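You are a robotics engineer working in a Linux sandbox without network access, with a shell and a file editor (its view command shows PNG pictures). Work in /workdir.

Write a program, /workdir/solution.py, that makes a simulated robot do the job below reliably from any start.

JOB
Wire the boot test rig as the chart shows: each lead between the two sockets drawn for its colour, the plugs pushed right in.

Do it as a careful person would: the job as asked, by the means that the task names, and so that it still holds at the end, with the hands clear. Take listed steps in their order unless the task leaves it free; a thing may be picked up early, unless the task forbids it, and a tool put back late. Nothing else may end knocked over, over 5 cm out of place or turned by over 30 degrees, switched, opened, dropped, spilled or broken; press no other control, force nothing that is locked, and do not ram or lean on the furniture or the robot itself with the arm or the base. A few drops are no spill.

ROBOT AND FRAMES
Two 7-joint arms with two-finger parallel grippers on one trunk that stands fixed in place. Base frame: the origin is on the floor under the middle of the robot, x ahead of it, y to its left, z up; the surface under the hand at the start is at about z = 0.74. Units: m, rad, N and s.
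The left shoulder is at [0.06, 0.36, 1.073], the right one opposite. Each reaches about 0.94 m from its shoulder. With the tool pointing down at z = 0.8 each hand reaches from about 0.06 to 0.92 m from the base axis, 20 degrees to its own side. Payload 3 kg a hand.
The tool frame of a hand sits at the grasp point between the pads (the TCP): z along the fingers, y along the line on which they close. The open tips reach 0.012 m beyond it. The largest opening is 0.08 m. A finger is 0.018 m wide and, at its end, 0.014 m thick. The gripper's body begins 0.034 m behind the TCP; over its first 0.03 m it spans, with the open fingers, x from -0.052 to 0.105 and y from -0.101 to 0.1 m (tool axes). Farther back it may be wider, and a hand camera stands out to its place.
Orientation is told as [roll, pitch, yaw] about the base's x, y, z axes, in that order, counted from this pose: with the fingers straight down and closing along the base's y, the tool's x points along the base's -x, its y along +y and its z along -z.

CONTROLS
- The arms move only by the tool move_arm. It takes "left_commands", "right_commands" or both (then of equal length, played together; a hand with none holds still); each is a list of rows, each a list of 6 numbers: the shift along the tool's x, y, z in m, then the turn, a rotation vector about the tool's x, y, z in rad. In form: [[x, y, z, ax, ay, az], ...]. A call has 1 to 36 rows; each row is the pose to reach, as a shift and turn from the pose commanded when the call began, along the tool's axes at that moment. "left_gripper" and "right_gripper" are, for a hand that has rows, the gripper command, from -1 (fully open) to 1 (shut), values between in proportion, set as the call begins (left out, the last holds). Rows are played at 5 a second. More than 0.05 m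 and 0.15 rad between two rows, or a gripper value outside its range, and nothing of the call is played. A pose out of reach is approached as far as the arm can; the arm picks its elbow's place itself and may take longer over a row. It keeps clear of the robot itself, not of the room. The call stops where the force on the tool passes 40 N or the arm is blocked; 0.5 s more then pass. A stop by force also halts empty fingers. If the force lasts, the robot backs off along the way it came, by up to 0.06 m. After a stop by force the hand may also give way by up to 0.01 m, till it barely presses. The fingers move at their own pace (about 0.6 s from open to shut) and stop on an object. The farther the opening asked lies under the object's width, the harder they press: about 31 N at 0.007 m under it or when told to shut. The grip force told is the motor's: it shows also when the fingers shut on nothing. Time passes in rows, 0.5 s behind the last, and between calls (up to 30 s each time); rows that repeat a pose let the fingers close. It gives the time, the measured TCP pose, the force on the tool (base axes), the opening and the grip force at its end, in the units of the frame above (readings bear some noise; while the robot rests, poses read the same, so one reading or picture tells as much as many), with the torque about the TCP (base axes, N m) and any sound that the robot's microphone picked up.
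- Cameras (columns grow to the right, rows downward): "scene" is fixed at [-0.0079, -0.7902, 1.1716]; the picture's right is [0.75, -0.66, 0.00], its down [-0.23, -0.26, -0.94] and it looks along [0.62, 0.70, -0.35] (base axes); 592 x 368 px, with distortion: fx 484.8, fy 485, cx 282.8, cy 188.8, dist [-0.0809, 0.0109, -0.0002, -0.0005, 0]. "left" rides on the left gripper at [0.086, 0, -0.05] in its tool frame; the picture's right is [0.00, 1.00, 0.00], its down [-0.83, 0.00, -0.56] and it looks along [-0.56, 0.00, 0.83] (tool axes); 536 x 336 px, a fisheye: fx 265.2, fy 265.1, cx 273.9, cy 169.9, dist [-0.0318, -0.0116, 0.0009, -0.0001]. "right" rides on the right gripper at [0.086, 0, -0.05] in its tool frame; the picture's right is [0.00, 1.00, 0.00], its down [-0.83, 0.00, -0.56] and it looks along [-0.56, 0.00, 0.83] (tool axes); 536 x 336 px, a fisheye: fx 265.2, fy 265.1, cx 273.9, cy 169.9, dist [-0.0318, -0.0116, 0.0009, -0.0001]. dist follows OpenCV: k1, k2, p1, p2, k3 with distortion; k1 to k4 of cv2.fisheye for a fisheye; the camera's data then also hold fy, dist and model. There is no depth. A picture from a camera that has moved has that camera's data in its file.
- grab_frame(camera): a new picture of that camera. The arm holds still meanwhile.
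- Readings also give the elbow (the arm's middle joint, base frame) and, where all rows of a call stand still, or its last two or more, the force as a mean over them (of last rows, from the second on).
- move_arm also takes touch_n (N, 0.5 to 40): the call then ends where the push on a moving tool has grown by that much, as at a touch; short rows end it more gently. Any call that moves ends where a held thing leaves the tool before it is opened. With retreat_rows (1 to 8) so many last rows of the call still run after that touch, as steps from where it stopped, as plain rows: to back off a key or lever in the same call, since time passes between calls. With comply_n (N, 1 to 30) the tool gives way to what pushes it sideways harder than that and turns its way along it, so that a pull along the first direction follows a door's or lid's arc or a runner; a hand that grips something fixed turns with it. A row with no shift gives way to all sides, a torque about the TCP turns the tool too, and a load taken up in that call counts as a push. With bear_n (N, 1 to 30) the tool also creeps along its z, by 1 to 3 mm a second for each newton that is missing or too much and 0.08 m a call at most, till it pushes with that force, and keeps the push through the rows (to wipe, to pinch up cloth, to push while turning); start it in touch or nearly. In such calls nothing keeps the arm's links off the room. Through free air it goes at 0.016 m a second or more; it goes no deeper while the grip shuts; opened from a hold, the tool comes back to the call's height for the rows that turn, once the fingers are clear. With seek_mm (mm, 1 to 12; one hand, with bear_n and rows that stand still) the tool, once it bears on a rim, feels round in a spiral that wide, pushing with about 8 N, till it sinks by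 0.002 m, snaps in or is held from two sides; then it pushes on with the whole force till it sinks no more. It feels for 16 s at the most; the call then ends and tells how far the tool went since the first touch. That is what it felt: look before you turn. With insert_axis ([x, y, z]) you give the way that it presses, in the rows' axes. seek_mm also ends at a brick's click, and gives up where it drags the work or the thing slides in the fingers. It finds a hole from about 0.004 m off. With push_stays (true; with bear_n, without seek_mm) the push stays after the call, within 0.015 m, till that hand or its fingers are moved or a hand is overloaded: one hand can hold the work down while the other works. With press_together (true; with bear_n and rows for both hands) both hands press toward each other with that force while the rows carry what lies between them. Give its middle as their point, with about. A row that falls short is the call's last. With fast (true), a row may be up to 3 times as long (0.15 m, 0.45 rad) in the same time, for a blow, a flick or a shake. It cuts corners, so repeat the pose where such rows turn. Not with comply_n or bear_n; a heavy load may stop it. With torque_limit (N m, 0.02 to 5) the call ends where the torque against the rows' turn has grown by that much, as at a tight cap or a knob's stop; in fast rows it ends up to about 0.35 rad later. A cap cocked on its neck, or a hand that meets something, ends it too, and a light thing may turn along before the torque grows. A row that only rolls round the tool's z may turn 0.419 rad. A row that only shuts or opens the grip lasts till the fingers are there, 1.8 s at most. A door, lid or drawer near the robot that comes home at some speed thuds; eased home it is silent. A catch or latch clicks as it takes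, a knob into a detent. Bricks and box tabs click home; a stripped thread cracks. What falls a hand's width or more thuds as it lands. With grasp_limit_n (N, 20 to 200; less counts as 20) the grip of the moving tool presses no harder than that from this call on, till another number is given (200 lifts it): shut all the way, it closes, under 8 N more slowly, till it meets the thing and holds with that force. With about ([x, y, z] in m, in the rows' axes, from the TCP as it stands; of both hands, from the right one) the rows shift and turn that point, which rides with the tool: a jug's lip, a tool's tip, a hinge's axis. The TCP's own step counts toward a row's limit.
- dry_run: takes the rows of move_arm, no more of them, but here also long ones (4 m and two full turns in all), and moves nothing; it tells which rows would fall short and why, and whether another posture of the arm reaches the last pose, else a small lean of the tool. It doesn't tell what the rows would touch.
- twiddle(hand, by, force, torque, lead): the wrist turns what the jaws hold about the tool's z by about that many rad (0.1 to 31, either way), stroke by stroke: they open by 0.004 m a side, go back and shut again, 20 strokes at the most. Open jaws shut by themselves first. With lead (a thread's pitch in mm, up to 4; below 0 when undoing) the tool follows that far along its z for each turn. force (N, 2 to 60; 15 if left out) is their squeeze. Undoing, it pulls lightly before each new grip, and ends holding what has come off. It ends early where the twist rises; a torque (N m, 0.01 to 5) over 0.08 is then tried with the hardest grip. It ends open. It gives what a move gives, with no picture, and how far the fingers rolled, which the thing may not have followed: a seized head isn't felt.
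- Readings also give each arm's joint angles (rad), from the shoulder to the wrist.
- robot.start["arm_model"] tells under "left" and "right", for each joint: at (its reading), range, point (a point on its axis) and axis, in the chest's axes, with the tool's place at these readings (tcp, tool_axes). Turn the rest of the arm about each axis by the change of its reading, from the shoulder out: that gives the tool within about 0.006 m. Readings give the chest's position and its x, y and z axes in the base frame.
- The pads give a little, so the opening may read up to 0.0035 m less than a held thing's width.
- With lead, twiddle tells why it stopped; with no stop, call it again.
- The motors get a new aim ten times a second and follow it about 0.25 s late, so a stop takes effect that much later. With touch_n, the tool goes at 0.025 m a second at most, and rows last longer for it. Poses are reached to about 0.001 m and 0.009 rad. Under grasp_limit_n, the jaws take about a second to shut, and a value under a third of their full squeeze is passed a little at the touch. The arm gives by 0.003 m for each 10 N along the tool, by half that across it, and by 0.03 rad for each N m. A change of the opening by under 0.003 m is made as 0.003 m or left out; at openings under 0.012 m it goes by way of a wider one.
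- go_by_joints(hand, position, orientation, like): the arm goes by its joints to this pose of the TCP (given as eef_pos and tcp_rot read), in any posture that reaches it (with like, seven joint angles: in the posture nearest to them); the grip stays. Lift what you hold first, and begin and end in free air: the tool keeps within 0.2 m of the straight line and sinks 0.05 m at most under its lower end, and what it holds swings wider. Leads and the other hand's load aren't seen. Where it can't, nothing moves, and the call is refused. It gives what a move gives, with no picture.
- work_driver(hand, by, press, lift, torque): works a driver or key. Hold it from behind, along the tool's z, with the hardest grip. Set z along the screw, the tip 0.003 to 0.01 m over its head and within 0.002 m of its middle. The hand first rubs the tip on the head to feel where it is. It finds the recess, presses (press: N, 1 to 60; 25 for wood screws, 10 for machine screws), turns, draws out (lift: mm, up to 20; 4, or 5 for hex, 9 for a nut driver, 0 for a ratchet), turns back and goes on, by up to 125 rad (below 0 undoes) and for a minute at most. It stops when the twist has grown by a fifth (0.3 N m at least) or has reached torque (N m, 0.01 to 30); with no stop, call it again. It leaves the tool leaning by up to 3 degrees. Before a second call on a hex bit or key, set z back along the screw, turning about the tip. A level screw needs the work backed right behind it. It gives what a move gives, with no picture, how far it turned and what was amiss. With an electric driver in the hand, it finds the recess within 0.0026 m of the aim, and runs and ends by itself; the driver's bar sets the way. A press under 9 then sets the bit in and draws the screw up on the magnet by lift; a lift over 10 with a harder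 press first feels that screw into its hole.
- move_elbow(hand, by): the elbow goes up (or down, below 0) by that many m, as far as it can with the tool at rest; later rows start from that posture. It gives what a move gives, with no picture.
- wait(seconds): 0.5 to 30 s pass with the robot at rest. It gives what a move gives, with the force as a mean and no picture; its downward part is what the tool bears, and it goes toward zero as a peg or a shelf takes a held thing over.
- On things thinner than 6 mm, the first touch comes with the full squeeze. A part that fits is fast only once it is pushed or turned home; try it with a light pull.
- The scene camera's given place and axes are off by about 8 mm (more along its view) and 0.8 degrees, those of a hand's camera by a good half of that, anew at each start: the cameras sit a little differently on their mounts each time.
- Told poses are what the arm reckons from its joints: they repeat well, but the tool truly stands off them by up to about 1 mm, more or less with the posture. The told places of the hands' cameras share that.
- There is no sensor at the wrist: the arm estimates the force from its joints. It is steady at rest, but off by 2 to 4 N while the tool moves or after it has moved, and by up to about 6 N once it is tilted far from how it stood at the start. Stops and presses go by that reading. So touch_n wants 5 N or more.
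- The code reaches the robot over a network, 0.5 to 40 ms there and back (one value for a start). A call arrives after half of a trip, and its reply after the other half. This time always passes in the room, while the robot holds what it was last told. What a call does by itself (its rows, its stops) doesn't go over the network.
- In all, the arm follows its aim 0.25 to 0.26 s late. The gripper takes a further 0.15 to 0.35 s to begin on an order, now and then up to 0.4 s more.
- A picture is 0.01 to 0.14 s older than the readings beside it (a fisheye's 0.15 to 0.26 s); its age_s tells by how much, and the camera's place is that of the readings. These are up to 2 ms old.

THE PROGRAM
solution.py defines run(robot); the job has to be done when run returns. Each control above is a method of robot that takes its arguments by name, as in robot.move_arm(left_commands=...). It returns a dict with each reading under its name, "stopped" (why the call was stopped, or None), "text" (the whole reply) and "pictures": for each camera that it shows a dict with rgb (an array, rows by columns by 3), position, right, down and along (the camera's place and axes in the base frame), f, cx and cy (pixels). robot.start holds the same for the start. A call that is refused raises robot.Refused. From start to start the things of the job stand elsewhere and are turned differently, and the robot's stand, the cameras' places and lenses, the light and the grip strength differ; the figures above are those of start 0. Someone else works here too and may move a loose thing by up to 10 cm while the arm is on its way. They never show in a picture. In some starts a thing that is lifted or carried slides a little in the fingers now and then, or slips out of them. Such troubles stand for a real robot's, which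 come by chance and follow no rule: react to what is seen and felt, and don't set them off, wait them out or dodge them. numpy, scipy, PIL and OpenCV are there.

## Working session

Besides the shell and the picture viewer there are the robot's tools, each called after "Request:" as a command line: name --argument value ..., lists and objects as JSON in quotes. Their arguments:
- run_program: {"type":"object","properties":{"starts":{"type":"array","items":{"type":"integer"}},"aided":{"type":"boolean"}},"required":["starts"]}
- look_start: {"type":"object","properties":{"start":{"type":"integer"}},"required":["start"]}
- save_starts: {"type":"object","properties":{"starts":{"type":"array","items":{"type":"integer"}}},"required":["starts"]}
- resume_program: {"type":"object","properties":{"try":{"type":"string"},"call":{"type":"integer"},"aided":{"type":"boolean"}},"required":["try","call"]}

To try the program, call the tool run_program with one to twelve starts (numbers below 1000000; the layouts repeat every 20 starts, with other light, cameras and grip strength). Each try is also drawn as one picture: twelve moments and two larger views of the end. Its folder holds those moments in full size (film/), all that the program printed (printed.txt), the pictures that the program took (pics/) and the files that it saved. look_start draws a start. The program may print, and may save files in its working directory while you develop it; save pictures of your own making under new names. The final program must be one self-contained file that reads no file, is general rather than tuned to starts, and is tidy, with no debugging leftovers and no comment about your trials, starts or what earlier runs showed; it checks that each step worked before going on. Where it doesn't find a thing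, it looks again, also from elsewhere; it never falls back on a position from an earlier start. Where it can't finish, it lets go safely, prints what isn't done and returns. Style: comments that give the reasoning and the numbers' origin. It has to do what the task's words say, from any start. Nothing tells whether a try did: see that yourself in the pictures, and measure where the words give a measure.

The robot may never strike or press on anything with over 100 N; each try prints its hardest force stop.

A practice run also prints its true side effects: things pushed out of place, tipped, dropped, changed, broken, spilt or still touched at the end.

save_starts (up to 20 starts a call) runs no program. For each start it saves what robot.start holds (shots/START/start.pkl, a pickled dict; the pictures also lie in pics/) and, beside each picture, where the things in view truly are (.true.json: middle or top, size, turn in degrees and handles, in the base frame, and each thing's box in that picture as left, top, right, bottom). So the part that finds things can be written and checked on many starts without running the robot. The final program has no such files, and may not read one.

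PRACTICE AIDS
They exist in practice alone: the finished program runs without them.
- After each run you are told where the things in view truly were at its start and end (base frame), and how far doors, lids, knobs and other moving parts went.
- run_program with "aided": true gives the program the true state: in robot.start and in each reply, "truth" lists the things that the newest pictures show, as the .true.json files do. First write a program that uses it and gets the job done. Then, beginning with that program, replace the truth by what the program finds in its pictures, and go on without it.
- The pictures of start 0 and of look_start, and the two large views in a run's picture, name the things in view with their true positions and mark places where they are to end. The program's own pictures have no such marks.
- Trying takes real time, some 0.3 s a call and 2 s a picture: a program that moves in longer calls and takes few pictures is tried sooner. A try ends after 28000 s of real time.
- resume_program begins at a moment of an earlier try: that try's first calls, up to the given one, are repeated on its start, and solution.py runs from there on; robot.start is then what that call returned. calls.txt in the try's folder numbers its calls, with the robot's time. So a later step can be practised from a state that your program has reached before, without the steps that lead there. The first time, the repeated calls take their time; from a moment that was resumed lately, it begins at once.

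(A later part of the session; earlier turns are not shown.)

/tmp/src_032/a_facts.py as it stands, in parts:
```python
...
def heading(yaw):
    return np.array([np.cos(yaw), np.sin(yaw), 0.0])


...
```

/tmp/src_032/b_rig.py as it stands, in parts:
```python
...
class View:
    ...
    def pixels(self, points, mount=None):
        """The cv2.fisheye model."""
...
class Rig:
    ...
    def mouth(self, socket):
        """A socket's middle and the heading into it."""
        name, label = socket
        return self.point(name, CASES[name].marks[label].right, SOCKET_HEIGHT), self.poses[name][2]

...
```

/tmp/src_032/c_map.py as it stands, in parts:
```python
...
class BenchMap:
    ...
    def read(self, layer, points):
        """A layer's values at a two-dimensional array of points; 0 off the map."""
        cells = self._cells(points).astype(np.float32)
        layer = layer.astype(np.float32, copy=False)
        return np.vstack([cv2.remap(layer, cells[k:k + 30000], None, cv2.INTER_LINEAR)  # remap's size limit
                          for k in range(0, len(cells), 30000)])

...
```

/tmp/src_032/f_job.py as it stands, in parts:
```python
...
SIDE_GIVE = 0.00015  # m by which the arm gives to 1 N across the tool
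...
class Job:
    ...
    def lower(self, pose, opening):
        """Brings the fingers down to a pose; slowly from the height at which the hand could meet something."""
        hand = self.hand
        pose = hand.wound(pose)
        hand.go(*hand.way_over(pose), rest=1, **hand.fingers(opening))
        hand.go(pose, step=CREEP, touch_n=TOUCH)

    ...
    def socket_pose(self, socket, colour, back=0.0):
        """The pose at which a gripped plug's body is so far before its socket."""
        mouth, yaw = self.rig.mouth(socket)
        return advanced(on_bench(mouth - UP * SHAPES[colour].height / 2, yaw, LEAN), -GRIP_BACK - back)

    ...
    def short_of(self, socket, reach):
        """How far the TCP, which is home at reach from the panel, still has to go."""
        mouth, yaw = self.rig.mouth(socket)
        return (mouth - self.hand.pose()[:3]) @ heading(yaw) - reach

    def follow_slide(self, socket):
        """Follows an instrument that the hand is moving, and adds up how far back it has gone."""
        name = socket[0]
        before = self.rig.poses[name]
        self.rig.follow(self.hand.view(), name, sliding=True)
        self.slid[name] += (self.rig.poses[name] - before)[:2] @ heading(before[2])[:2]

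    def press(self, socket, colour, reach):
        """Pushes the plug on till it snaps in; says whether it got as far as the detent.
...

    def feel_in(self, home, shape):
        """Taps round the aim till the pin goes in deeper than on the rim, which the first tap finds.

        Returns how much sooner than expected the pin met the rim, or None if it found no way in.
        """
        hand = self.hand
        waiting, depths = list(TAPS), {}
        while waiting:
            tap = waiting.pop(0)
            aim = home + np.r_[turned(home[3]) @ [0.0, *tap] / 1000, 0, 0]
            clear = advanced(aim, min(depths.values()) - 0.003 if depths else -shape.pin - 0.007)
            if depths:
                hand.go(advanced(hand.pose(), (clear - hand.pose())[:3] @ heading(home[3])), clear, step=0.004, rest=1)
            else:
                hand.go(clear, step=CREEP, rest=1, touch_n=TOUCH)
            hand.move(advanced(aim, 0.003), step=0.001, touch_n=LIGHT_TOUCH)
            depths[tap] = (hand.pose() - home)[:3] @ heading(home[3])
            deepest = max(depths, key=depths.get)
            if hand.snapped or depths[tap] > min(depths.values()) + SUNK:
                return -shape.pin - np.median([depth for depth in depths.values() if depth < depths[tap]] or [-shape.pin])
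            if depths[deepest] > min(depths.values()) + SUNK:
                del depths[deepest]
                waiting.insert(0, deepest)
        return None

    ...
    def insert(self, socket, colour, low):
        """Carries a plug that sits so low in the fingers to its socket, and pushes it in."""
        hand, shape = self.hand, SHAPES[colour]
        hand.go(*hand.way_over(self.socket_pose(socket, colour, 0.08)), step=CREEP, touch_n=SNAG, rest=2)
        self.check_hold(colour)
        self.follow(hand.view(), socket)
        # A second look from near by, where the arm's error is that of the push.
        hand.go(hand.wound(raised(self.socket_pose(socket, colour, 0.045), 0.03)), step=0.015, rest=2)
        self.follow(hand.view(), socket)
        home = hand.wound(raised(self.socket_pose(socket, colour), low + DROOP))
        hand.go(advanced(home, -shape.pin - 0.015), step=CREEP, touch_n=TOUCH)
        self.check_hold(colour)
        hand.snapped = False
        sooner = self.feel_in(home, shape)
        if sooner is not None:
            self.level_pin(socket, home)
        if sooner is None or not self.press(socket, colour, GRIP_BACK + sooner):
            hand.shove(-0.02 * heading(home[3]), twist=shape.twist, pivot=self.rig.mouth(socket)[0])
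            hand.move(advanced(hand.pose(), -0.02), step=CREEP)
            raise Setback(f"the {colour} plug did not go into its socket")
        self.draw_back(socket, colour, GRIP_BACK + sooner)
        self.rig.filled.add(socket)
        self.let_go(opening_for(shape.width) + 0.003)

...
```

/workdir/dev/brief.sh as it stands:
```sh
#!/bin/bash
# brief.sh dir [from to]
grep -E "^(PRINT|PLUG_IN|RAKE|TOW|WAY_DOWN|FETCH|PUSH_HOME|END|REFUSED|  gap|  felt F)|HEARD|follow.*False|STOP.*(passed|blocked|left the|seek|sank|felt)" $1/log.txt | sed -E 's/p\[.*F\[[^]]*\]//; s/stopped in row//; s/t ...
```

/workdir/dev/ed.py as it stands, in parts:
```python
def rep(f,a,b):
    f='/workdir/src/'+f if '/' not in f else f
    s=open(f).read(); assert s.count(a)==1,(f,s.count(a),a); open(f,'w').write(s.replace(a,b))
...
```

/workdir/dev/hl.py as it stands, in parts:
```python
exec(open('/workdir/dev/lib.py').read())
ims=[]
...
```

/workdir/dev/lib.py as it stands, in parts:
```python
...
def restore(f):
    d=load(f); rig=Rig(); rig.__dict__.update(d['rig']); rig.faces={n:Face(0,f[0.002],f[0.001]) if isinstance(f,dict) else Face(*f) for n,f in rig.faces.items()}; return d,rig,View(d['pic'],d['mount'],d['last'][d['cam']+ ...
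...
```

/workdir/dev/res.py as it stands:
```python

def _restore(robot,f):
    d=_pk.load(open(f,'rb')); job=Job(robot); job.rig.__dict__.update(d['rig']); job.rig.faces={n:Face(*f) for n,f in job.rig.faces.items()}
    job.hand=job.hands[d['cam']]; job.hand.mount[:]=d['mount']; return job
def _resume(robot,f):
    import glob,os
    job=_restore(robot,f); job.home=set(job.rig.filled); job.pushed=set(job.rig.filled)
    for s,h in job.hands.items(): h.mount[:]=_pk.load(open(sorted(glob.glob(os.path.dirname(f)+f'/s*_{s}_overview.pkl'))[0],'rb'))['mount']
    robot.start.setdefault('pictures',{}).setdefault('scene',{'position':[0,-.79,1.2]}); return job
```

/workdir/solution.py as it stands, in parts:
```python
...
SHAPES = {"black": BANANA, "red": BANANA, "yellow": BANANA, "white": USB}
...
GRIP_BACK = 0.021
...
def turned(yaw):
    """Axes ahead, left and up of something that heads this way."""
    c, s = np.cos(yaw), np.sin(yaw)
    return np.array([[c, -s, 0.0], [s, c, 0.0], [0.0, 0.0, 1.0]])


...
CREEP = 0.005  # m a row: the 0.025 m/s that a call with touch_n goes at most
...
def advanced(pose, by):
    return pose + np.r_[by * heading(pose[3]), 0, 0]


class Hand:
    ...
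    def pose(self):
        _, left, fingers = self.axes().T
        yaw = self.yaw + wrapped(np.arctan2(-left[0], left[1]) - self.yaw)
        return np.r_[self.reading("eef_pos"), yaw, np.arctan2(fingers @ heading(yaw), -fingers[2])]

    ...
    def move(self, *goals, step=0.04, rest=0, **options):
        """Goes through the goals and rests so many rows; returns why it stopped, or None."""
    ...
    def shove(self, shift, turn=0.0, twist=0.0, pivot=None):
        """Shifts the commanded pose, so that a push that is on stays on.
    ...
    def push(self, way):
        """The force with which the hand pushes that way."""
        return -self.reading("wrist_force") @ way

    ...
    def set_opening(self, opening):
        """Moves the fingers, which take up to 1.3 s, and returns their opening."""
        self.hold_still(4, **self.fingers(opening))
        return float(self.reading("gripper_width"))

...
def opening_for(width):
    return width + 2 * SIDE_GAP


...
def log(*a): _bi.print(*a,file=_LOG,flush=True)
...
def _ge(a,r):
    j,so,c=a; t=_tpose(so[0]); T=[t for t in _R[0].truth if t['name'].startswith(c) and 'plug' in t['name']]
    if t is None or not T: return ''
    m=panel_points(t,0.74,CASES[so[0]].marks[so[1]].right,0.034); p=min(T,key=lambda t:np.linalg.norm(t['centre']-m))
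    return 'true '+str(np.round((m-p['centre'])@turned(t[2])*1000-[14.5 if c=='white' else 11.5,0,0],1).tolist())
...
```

```bash
cd /workdir && dev/brief.sh runs/032_start29 1 60 | grep -v -E "^(RAKE|TOW|WAY)"; grep -E "gap \(dock USB\)" runs/032_start31/log.txt; grep -E -B3 "limit" runs/032_start24/log.txt | sed -E 's/touch_n//; s/the force on the tool passed its limit at//; s/\(the r.*//' | cut -c1-170
```

```text
PRINT order black red white yellow
PLUG_IN <black [0.595, -0.1] -39 s1.15 n46>  left (dock -) +snap@171.2
PLUG_IN <black [0.631, 0.088] 23 s1.11 n28>  left (supply -) +snap@233.6
PLUG_IN <red [0.537, -0.03] 59 s1.14 n50>  right (supply +) +snap@314.5
PLUG_IN <red [0.543, -0.003] -66 s1.12 n45>  right (ammeter A) +snap@428.2
PLUG_IN <white [0.448, -0.122] 115 s1.13 n49>  right (supply USB) +snap@505.0
PLUG_IN <white [0.562, -0.088] 1 s1.13 n31>  right (dock USB) +snap@620.4
PLUG_IN <yellow [0.48, 0.137] -110 s1.19 n50>  left (dock +) +snap@774.1
PLUG_IN <yellow [0.509, -0.042] -91 s1.16 n50> 0.0 left (ammeter COM) back
  gap (ammeter COM) yellow -> 0.0020 true [2.5, 0.0, 0.0]
PUSH_HOME (ammeter COM) yellow 0.0035
PUSH_HOME (ammeter COM) yellow 0.0035
PRINT All eight plugs are home.
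END sim 1080.3 calls 467 cpu 43
  gap (dock USB) white -> 0.0000 true [0.6, 0.1, -1.0]
  gap (dock USB) white -> -0.0005 true [0.9, -0.6, 0.0]
  #108 229.9 l n8  p[0.5378, -0.1917, 0.7811] r[-0.0, -0.43, -0.32] F[-11.5, 5.9, 2.8] T[0.15, 0.44, 0.22] w0.011  
  #109 PIC s022_left_press
  follow  dock -> True 0.84 dz 0.4 err 0.4 -1.4 0.5d
  #110 232.1 l n8  p[0.5414, -0.192, 0.7821] r[-0.04, -0.44, -0.28] F[1.5, 0.3, -2.3] T[0.33, 0.1, 0.12] w0.011  STOP 7 (left):  41 N 
--
  #449 1030.2 l n8  p[0.5642, -0.1681, 0.7778] r[-0.01, -0.63, -0.2] F[-9.2, 2.3, 0.7] T[0.07, 0.21, 0.26] w0.0106  
  #450 1032.3 l n8  p[0.5661, -0.1685, 0.779] r[-0.01, -0.63, -0.2] F[-7.6, 0.2, -0.7] T[0.27, 0.32, 0.31] w0.011  
  #451 1033.2 l n2  p[0.5676, -0.1691, 0.7795] r[-0.01, -0.63, -0.19] F[-18.9, 7.4, 7.3] T[0.28, 0.55, 0.31] w0.011  
  #452 1034.7 l n8  p[0.5698, -0.1696, 0.7803] r[0.09, -0.63, -0.24] F[-0.5, -2.7, -1.7] T[0.26, 0.08, 0.17] w0.011  STOP 5 (left):  54 N 
```

```bash
cd /workdir && awk '/^PRESS \(ammeter COM/{f=1} f&&/^(PRESS|PUSH_HOME|  gap|  press|  #[0-9]+ [0-9.]+ l n(2|8) )/{print}' runs/032_start29/log.txt | sed -E 's/ T\[[^]]*\]//; s/touch_n//; s/ r\[[^]]*\]//' | grep -v "{" | cut -c1-110 | head -62
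```

```text
PRESS (ammeter COM) yellow 0.0207
  #388 929.9 l n2  p[0.656, -0.0389, 0.7872] F[-7.5, -0.3, -1.3] w0.0107  
  #389 930.8 l n2  p[0.6577, -0.039, 0.7866] F[-11.6, 0.4, -1.8] w0.0107  
  #390 932.9 l n8  p[0.6592, -0.0393, 0.7861] F[-14.1, 4.1, 0.1] w0.0107  
  #391 935.0 l n8  p[0.6615, -0.0396, 0.7861] F[-16.3, 1.0, 0.3] w0.0107  
  #392 937.2 l n8  p[0.6649, -0.0403, 0.7866] F[-12.3, -0.1, -3.2] w0.0107  
  #394 939.8 l n8  p[0.6693, -0.0401, 0.7862] F[-9.5, -1.8, -0.6] w0.0107  
  #396 942.6 l n8  p[0.6723, -0.0406, 0.7864] F[-11.5, -1.3, -0.3] w0.0107  
  #398 945.4 l n8  p[0.6733, -0.0408, 0.7862] F[-17.4, -0.8, -0.5] w0.0107  
  #400 947.9 l n8  p[0.6745, -0.0414, 0.7855] F[-20.9, -0.4, 1.1] w0.0107  
  #402 949.2 l n2  p[0.6743, -0.0412, 0.7856] F[-5.3, -3.6, -2.0] w0.0107  
  press -> True 
  gap (ammeter COM) yellow -> 0.0020 true [2.5, 0.0, 0.0]
PUSH_HOME (ammeter COM) yellow 0.0035
PRESS (ammeter COM) yellow 0.0432
  #412 972.9 l n2  p[0.6426, -0.041, 0.7804] F[-8.7, -1.5, -0.7] w0.0052  
  #413 975.0 l n8  p[0.6429, -0.0415, 0.78] F[-9.7, -1.3, -1.3] w0.0052  
  #414 977.1 l n8  p[0.6438, -0.0422, 0.7796] F[-16.5, -1.8, -1.8] w0.0052  
  #415 979.2 l n8  p[0.6448, -0.0426, 0.7797] F[-21.5, 3.2, 1.1] w0.0055  
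  #416 981.3 l n8  p[0.6474, -0.0425, 0.7794] F[-25.8, 0.4, 0.6] w0.0057  
  #417 983.6 l n8  p[0.6489, -0.0426, 0.7793] F[-25.5, 1.4, 1.6] w0.0062  
  #418 985.7 l n8  p[0.6494, -0.0424, 0.779] F[-33.4, 2.8, 1.8] w0.0061  
  #420 987.1 l n2  p[0.6491, -0.0413, 0.7797] F[-4.8, -2.5, -3.4] w0.0062  
  press -> True 
  gap (ammeter COM) yellow -> 0.0010 true [1.5, 0.0, 0.0]
PUSH_HOME (ammeter COM) yellow 0.0035
PRESS (ammeter COM) yellow 0.0432
  #430 1011.0 l n2  p[0.6436, -0.0408, 0.7797] F[-10.4, -1.4, -1.2] w0.0052  
  #431 1013.1 l n8  p[0.6441, -0.0412, 0.7792] F[-16.8, -1.8, -0.9] w0.0052  
  #432 1015.3 l n8  p[0.645, -0.0423, 0.7793] F[-23.1, 1.6, 2.4] w0.0053  
  #433 1017.4 l n8  p[0.6467, -0.0419, 0.7794] F[-25.6, -0.9, -0.5] w0.0055  
  #434 1019.5 l n8  p[0.649, -0.0422, 0.779] F[-25.9, 1.6, 0.3] w0.006  
  #435 1021.6 l n8  p[0.6494, -0.0423, 0.7791] F[-33.2, 2.9, 0.2] w0.0062  
  #436 1023.8 l n8  p[0.6495, -0.0421, 0.779] F[-35.5, 1.6, 1.0] w0.0061  
  #437 1025.9 l n8  p[0.6495, -0.042, 0.7788] F[-34.7, 2.8, 0.1] w0.0061  
  #438 1028.0 l n8  p[0.6495, -0.0421, 0.7787] F[-34.7, 1.6, 0.3] w0.0061  
  #439 1030.1 l n8  p[0.6495, -0.0419, 0.7787] F[-35.2, 1.6, 1.4] w0.0061  
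  #440 1032.2 l n8  p[0.6495, -0.0419, 0.7787] F[-34.0, 1.4, -0.7] w0.0061  
  #441 1034.3 l n8  p[0.6495, -0.0418, 0.7786] F[-33.5, -0.8, -1.5] w0.0062  
  #442 1035.2 l n2  p[0.6492, -0.0404, 0.7798] F[-8.2, -5.5, -3.1] w0.0062  
  press -> True 
  gap (ammeter COM) yellow -> 0.0015 true [1.5, 0.0, 0.0]
  gap (dock -) black -> -0.0005 true [-0.5, 0.0, 0.0]
  gap (supply -) black -> 0.0005 true [1.0, 0.2, 0.0]
  gap (ammeter A) red -> 0.0005 true [0.5, 0.0, 0.0]
  gap (supply +) red -> 0.0010 true [0.9, -0.4, 0.0]
  gap (dock +) yellow -> -0.0005 true [-1.5, -0.0, 0.0]
  gap (ammeter COM) yellow -> 0.0015 true [1.5, 0.0, 0.0]
  #461 1068.1 l n2  p[0.6532, -0.166, 0.8861] F[-1.2, -1.1, -2.2] w0.0796  
  gap (dock USB) white -> 0.0015 true [0.5, 1.0, 0.0]
  gap (supply USB) white -> 0.0010 true [1.1, 0.7, 0.0]
```

```bash
cd /workdir && cat > dev/zs.py <<'P'
# zs.py out socket pkl... : zoom on a socket
exec(open('/workdir/dev/lib.py').read())
ims=[]
for f in sys.argv[3:]:
    d,rig,v=restore(f); m,y=rig.mouth(tuple(sys.argv[2].split(':'))); c=v.pixels(m-0.015*heading(y))
    t=cv2.resize(cv2.getRectSubPix(d['pic']['rgb'][:,:,::-1].copy(),(120,120),(float(c[0]),float(c[1]))),None,fx=3,fy=3,interpolation=cv2.INTER_CUBIC); cv2.putText(t,os.path.basename(f)[:4],(4,16),0,0.5,(0,255,0),1); ims.append(t)
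cv2.imwrite(sys.argv[1],np.hstack(ims))
P
grep -B3 "gap (ammeter COM)" runs/032_start29/log.txt | grep PIC | awk '{print "runs/032_start29/"$3".pkl"}' | xargs python dev/zs.py v/a.png ammeter:COM
```

```text
(no output)
```

View /workdir/v/a.png

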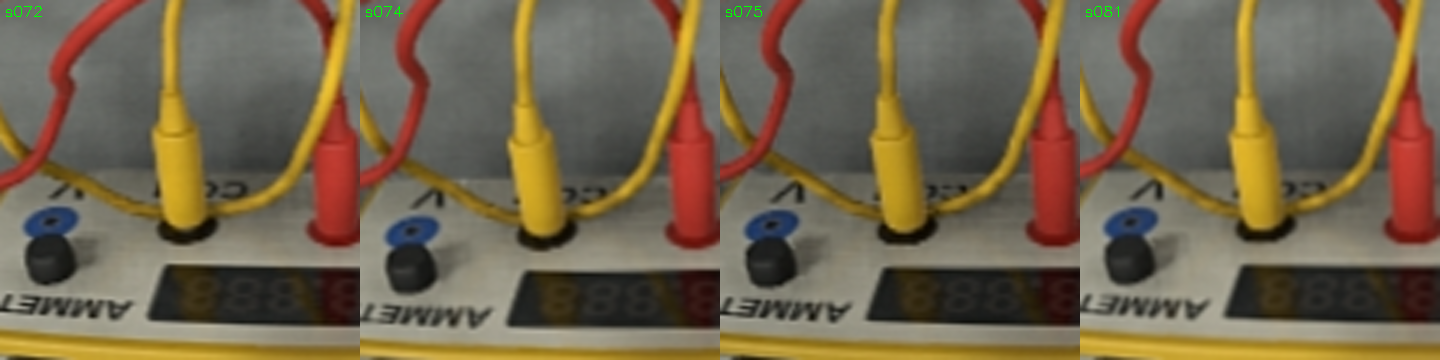

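```bash
cd /workdir && for d in runs/0{16,19,28}_start*; do grep -q "All eight" $d/log.txt && echo -n "$(grep -c 'HEARD.*snap' $d/log.txt) "; done; echo; python - <<'P'
exec(open('dev/ed.py').read())
rep('f_job.py','''        if sooner is None or not self.press(socket, colour, GRIP_BACK + sooner):
            hand.shove(-0.02 * heading(home[3]), twist=shape.twist, pivot=self.rig.mouth(socket)[0])
            hand.move(advanced(hand.pose(), -0.02), step=CREEP)
            raise''','''        if sooner is None or not self.press(socket, colour, GRIP_BACK + sooner):
            self.back_out(socket, colour)
            raise''')
rep('f_job.py','''    def feel_in(self, home, shape):''','''    def back_out(self, socket, colour):
        """Draws a pin that has not latched out of its socket, twisting it in case it is wedged."""
        hand, (mouth, yaw) = self.hand, self.rig.mouth(socket)
        hand.shove(-0.02 * heading(yaw), twist=SHAPES[colour].twist, pivot=mouth)
        hand.move(advanced(hand.pose(), -0.02), step=CREEP)

    def feel_in(self, home, shape):''')
P
dev/mk.sh && cat dev/res.py >> solution.py && cat >> solution.py <<'P'
def _run(robot):
    job=_resume(robot,'/workdir/runs/032_start29/s075_left_gap.pkl'); so=('ammeter','COM'); c='yellow'; h=job.hand
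    job.lower(job.socket_pose(so,c,0.0015),opening_for(0.012)); h.set_opening(0.0); _R[0].tag='press'
    for k in range(7):
        mouth,yaw=job.rig.mouth(so); push,left,up=h.push(turned(yaw))
        h.shove(turned(yaw)@[-0.003,-SIDE_GIVE*left,-SIDE_GIVE*up],0.0,0.12 if -push>6 else 0,mouth); job.follow_slide(so); log('X',job.short_of(so,GRIP_BACK),job.slid,_ge((job,so,c),0))
P
grep -E "PIC s075" runs/032_start29/log.txt
```

```text
7 8 8 8 8 8 8 8 8 8 8 8 8 8 8 8 8 8 8 
1781 solution.py
  #447 PIC s075_left_gap
```

Request:
resume_program --try "032_start29" --call 447 --aided true

```text
start 29: the program ran to its end; ended at 1068 s after 17 calls; force stops 0; side effects: yellow test lead b is still touched; yellow test lead is still touched; picture: runs/033_start29/film.png
truly, at the start (base frame, m): black lead middle [0.571, 0.272, 0.743]; black test plug middle [0.545, 0.102, 0.746], turned -1.0 degrees; black test plug middle [0.593, 0.102, 0.746], turned 0.0 degrees; red lead middle [0.503, -0.144, 0.747]; red test plug middle [0.538, -0.028, 0.747], turned -31.0 degrees; red test plug middle [0.584, -0.034, 0.746], turned -30.0 degrees; yellow lead middle [0.498, 0.098, 0.743]; yellow test plug middle [0.438, -0.017, 0.746], turned -17.0 degrees; yellow test plug middle [0.484, -0.031, 0.746], turned -17.0 degrees; white lead middle [0.536, -0.271, 0.742]; white data plug middle [0.448, -0.123, 0.744], turned 26.0 degrees; white data plug middle [0.485, -0.117, 0.744], turned 19.0 degrees; boot dock middle [0.771, -0.203, 0.774], turned -90.0 degrees; bench supply middle [0.75, 0.139, 0.787], turned -84.0 degrees; ammeter middle [0.762, -0.04, 0.782], turned -91.0 degrees
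truly, at the end (base frame, m): black lead middle [0.553, -0.048, 0.756]; black test plug middle [0.681, -0.201, 0.774], turned 90.0 degrees; black test plug middle [0.657, 0.147, 0.774], turned 96.0 degrees; red lead middle [0.612, -0.029, 0.785]; red test plug middle [0.665, 0.072, 0.774], turned -84.0 degrees; red test plug middle [0.68, 0.001, 0.774], turned 90.0 degrees; yellow lead middle [0.623, -0.06, 0.773]; yellow test plug middle [0.682, -0.159, 0.774], turned 90.0 degrees; yellow test plug middle [0.657, -0.043, 0.772], turned -89.0 degrees; white lead middle [0.575, -0.05, 0.76]; white data plug middle [0.65, 0.184, 0.774], turned -81.0 degrees; white data plug middle [0.677, -0.247, 0.774], turned -88.0 degrees; ammeter middle [0.772, -0.041, 0.782], turned -90.0 degrees; boot dock middle [0.772, -0.203, 0.774], turned -90.0 degrees; bench supply middle [0.751, 0.138, 0.787], turned -84.0 degrees; wiring chart middle [0.977, -0.074, 0.917], turned -86.0 degrees
```

```bash
cd /workdir && d=$(ls -d runs/*_start29 | tail -1); echo $d; grep -v -E "PIC|follow" $d/log.txt | sed -E 's/ T\[[^]]*\]//; s/touch_n//; s/ r\[[^]]*\]//; s/np.float64//g; s/([0-9]\.[0-9]{4})[0-9]+/\1/g' | cut -c1-130; for d in runs/016_start*; do grep -q "All eight" $d/log.txt && dev/brief.sh $d | grep -E -A2 "^PLUG_IN" | grep -v -E "snap|^(TOW|RAKE|--|WAY)" | head; done
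```

```text
runs/033_start29
  #1 1052.1 l n7 {'left_gripper': 0.48} p[0.6691, -0.0406, 0.8753] F[-0.3, -2.4, -3.8] w0.0213  
  #2 1056.4 l n19 {'': 10.0} p[0.6705, -0.0408, 0.7838] F[0.0, -2.9, -2.5] w0.0213  
  #3 1058.1 l n4 {'left_gripper': 1.0} p[0.6702, -0.0411, 0.784] F[-0.5, -5.4, -2.7] w0.0109  
  #4 1059.0 l n2  p[0.6698, -0.041, 0.7839] F[6.5, -4.9, -3.2] w0.0109  
X 0.0014 {'supply': 0.0, 'ammeter': (0.0004), 'dock': 0.0} true [2.5, 0.0, 0.0]
  #6 1061.6 l n8  p[0.6648, -0.0411, 0.7834] F[-0.9, 0.5, 0.3] w0.0109  
X 0.0068 {'supply': 0.0, 'ammeter': (0.0009), 'dock': 0.0} true [7.5, 0.0, 0.0]
  #8 1062.8 l n2  p[0.6624, -0.041, 0.7832] F[1.2, -1.3, -0.1] w0.0109  
X 0.0087 {'supply': 0.0, 'ammeter': (0.0004), 'dock': 0.0} true [10.5, 0.0, 0.0]
  #10 1064.1 l n2  p[0.6576, -0.0423, 0.7826] F[-2.2, -1.4, -3.4] w0.0109  
X 0.0138 {'supply': 0.0, 'ammeter': (0.0006), 'dock': 0.0} true [14.5, 1.0, 1.0]
  #12 1065.5 l n2  p[0.6554, -0.0426, 0.7822] F[-1.1, -2.3, -3.0] w0.0109  
X 0.0155 {'supply': 0.0, 'ammeter': (0.0002), 'dock': 0.0} true [16.5, 2.0, 1.0]
  #14 1066.7 l n2  p[0.6519, -0.0432, 0.7817] F[-0.1, -2.2, -4.2] w0.0109  
X 0.0185 {'supply': 0.0, 'ammeter': (-0.0003), 'dock': 0.0} true [20.5, 2.0, 2.0]
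  #16 1067.9 l n2  p[0.649, -0.0433, 0.7816] F[0.8, -1.9, -4.2] w0.0109  
X 0.0214 {'supply': 0.0, 'ammeter': (-0.0003), 'dock': 0.0} true [23.5, 2.0, 2.0]
END sim 1067.9 calls 17 cpu 2
PLUG_IN <white [0.47, -0.016] 17 s1.14 n31>  right (supply USB)
  follow  supply -> False 0.44 dz -0.0 err 4.1 0.6 -1.3d
  gap (supply USB) white -> 0.0020 true [3.8, 0.0, 0.0]
PLUG_IN <yellow [0.509, -0.048] -25 s0.98 n50>  left (ammeter COM)
! the yellow plug did not go into its socket
PRINT All eight plugs are home.
END sim 1129.9 calls 640 cpu 50
PLUG_IN <yellow [0.611, -0.12] -42 s0.98 n50>  left (ammeter COM)
! the yellow plug did not go into its socket
PLUG_IN <white [0.551, -0.247] -8 s1.14 n50>  right (dock USB)
  follow  dock -> False 0.44 dz -0.1 err 4.1 -2.5 1.9d
  gap (dock USB) white -> 0.0045 true [4.2, -1.2, 0.0]
```

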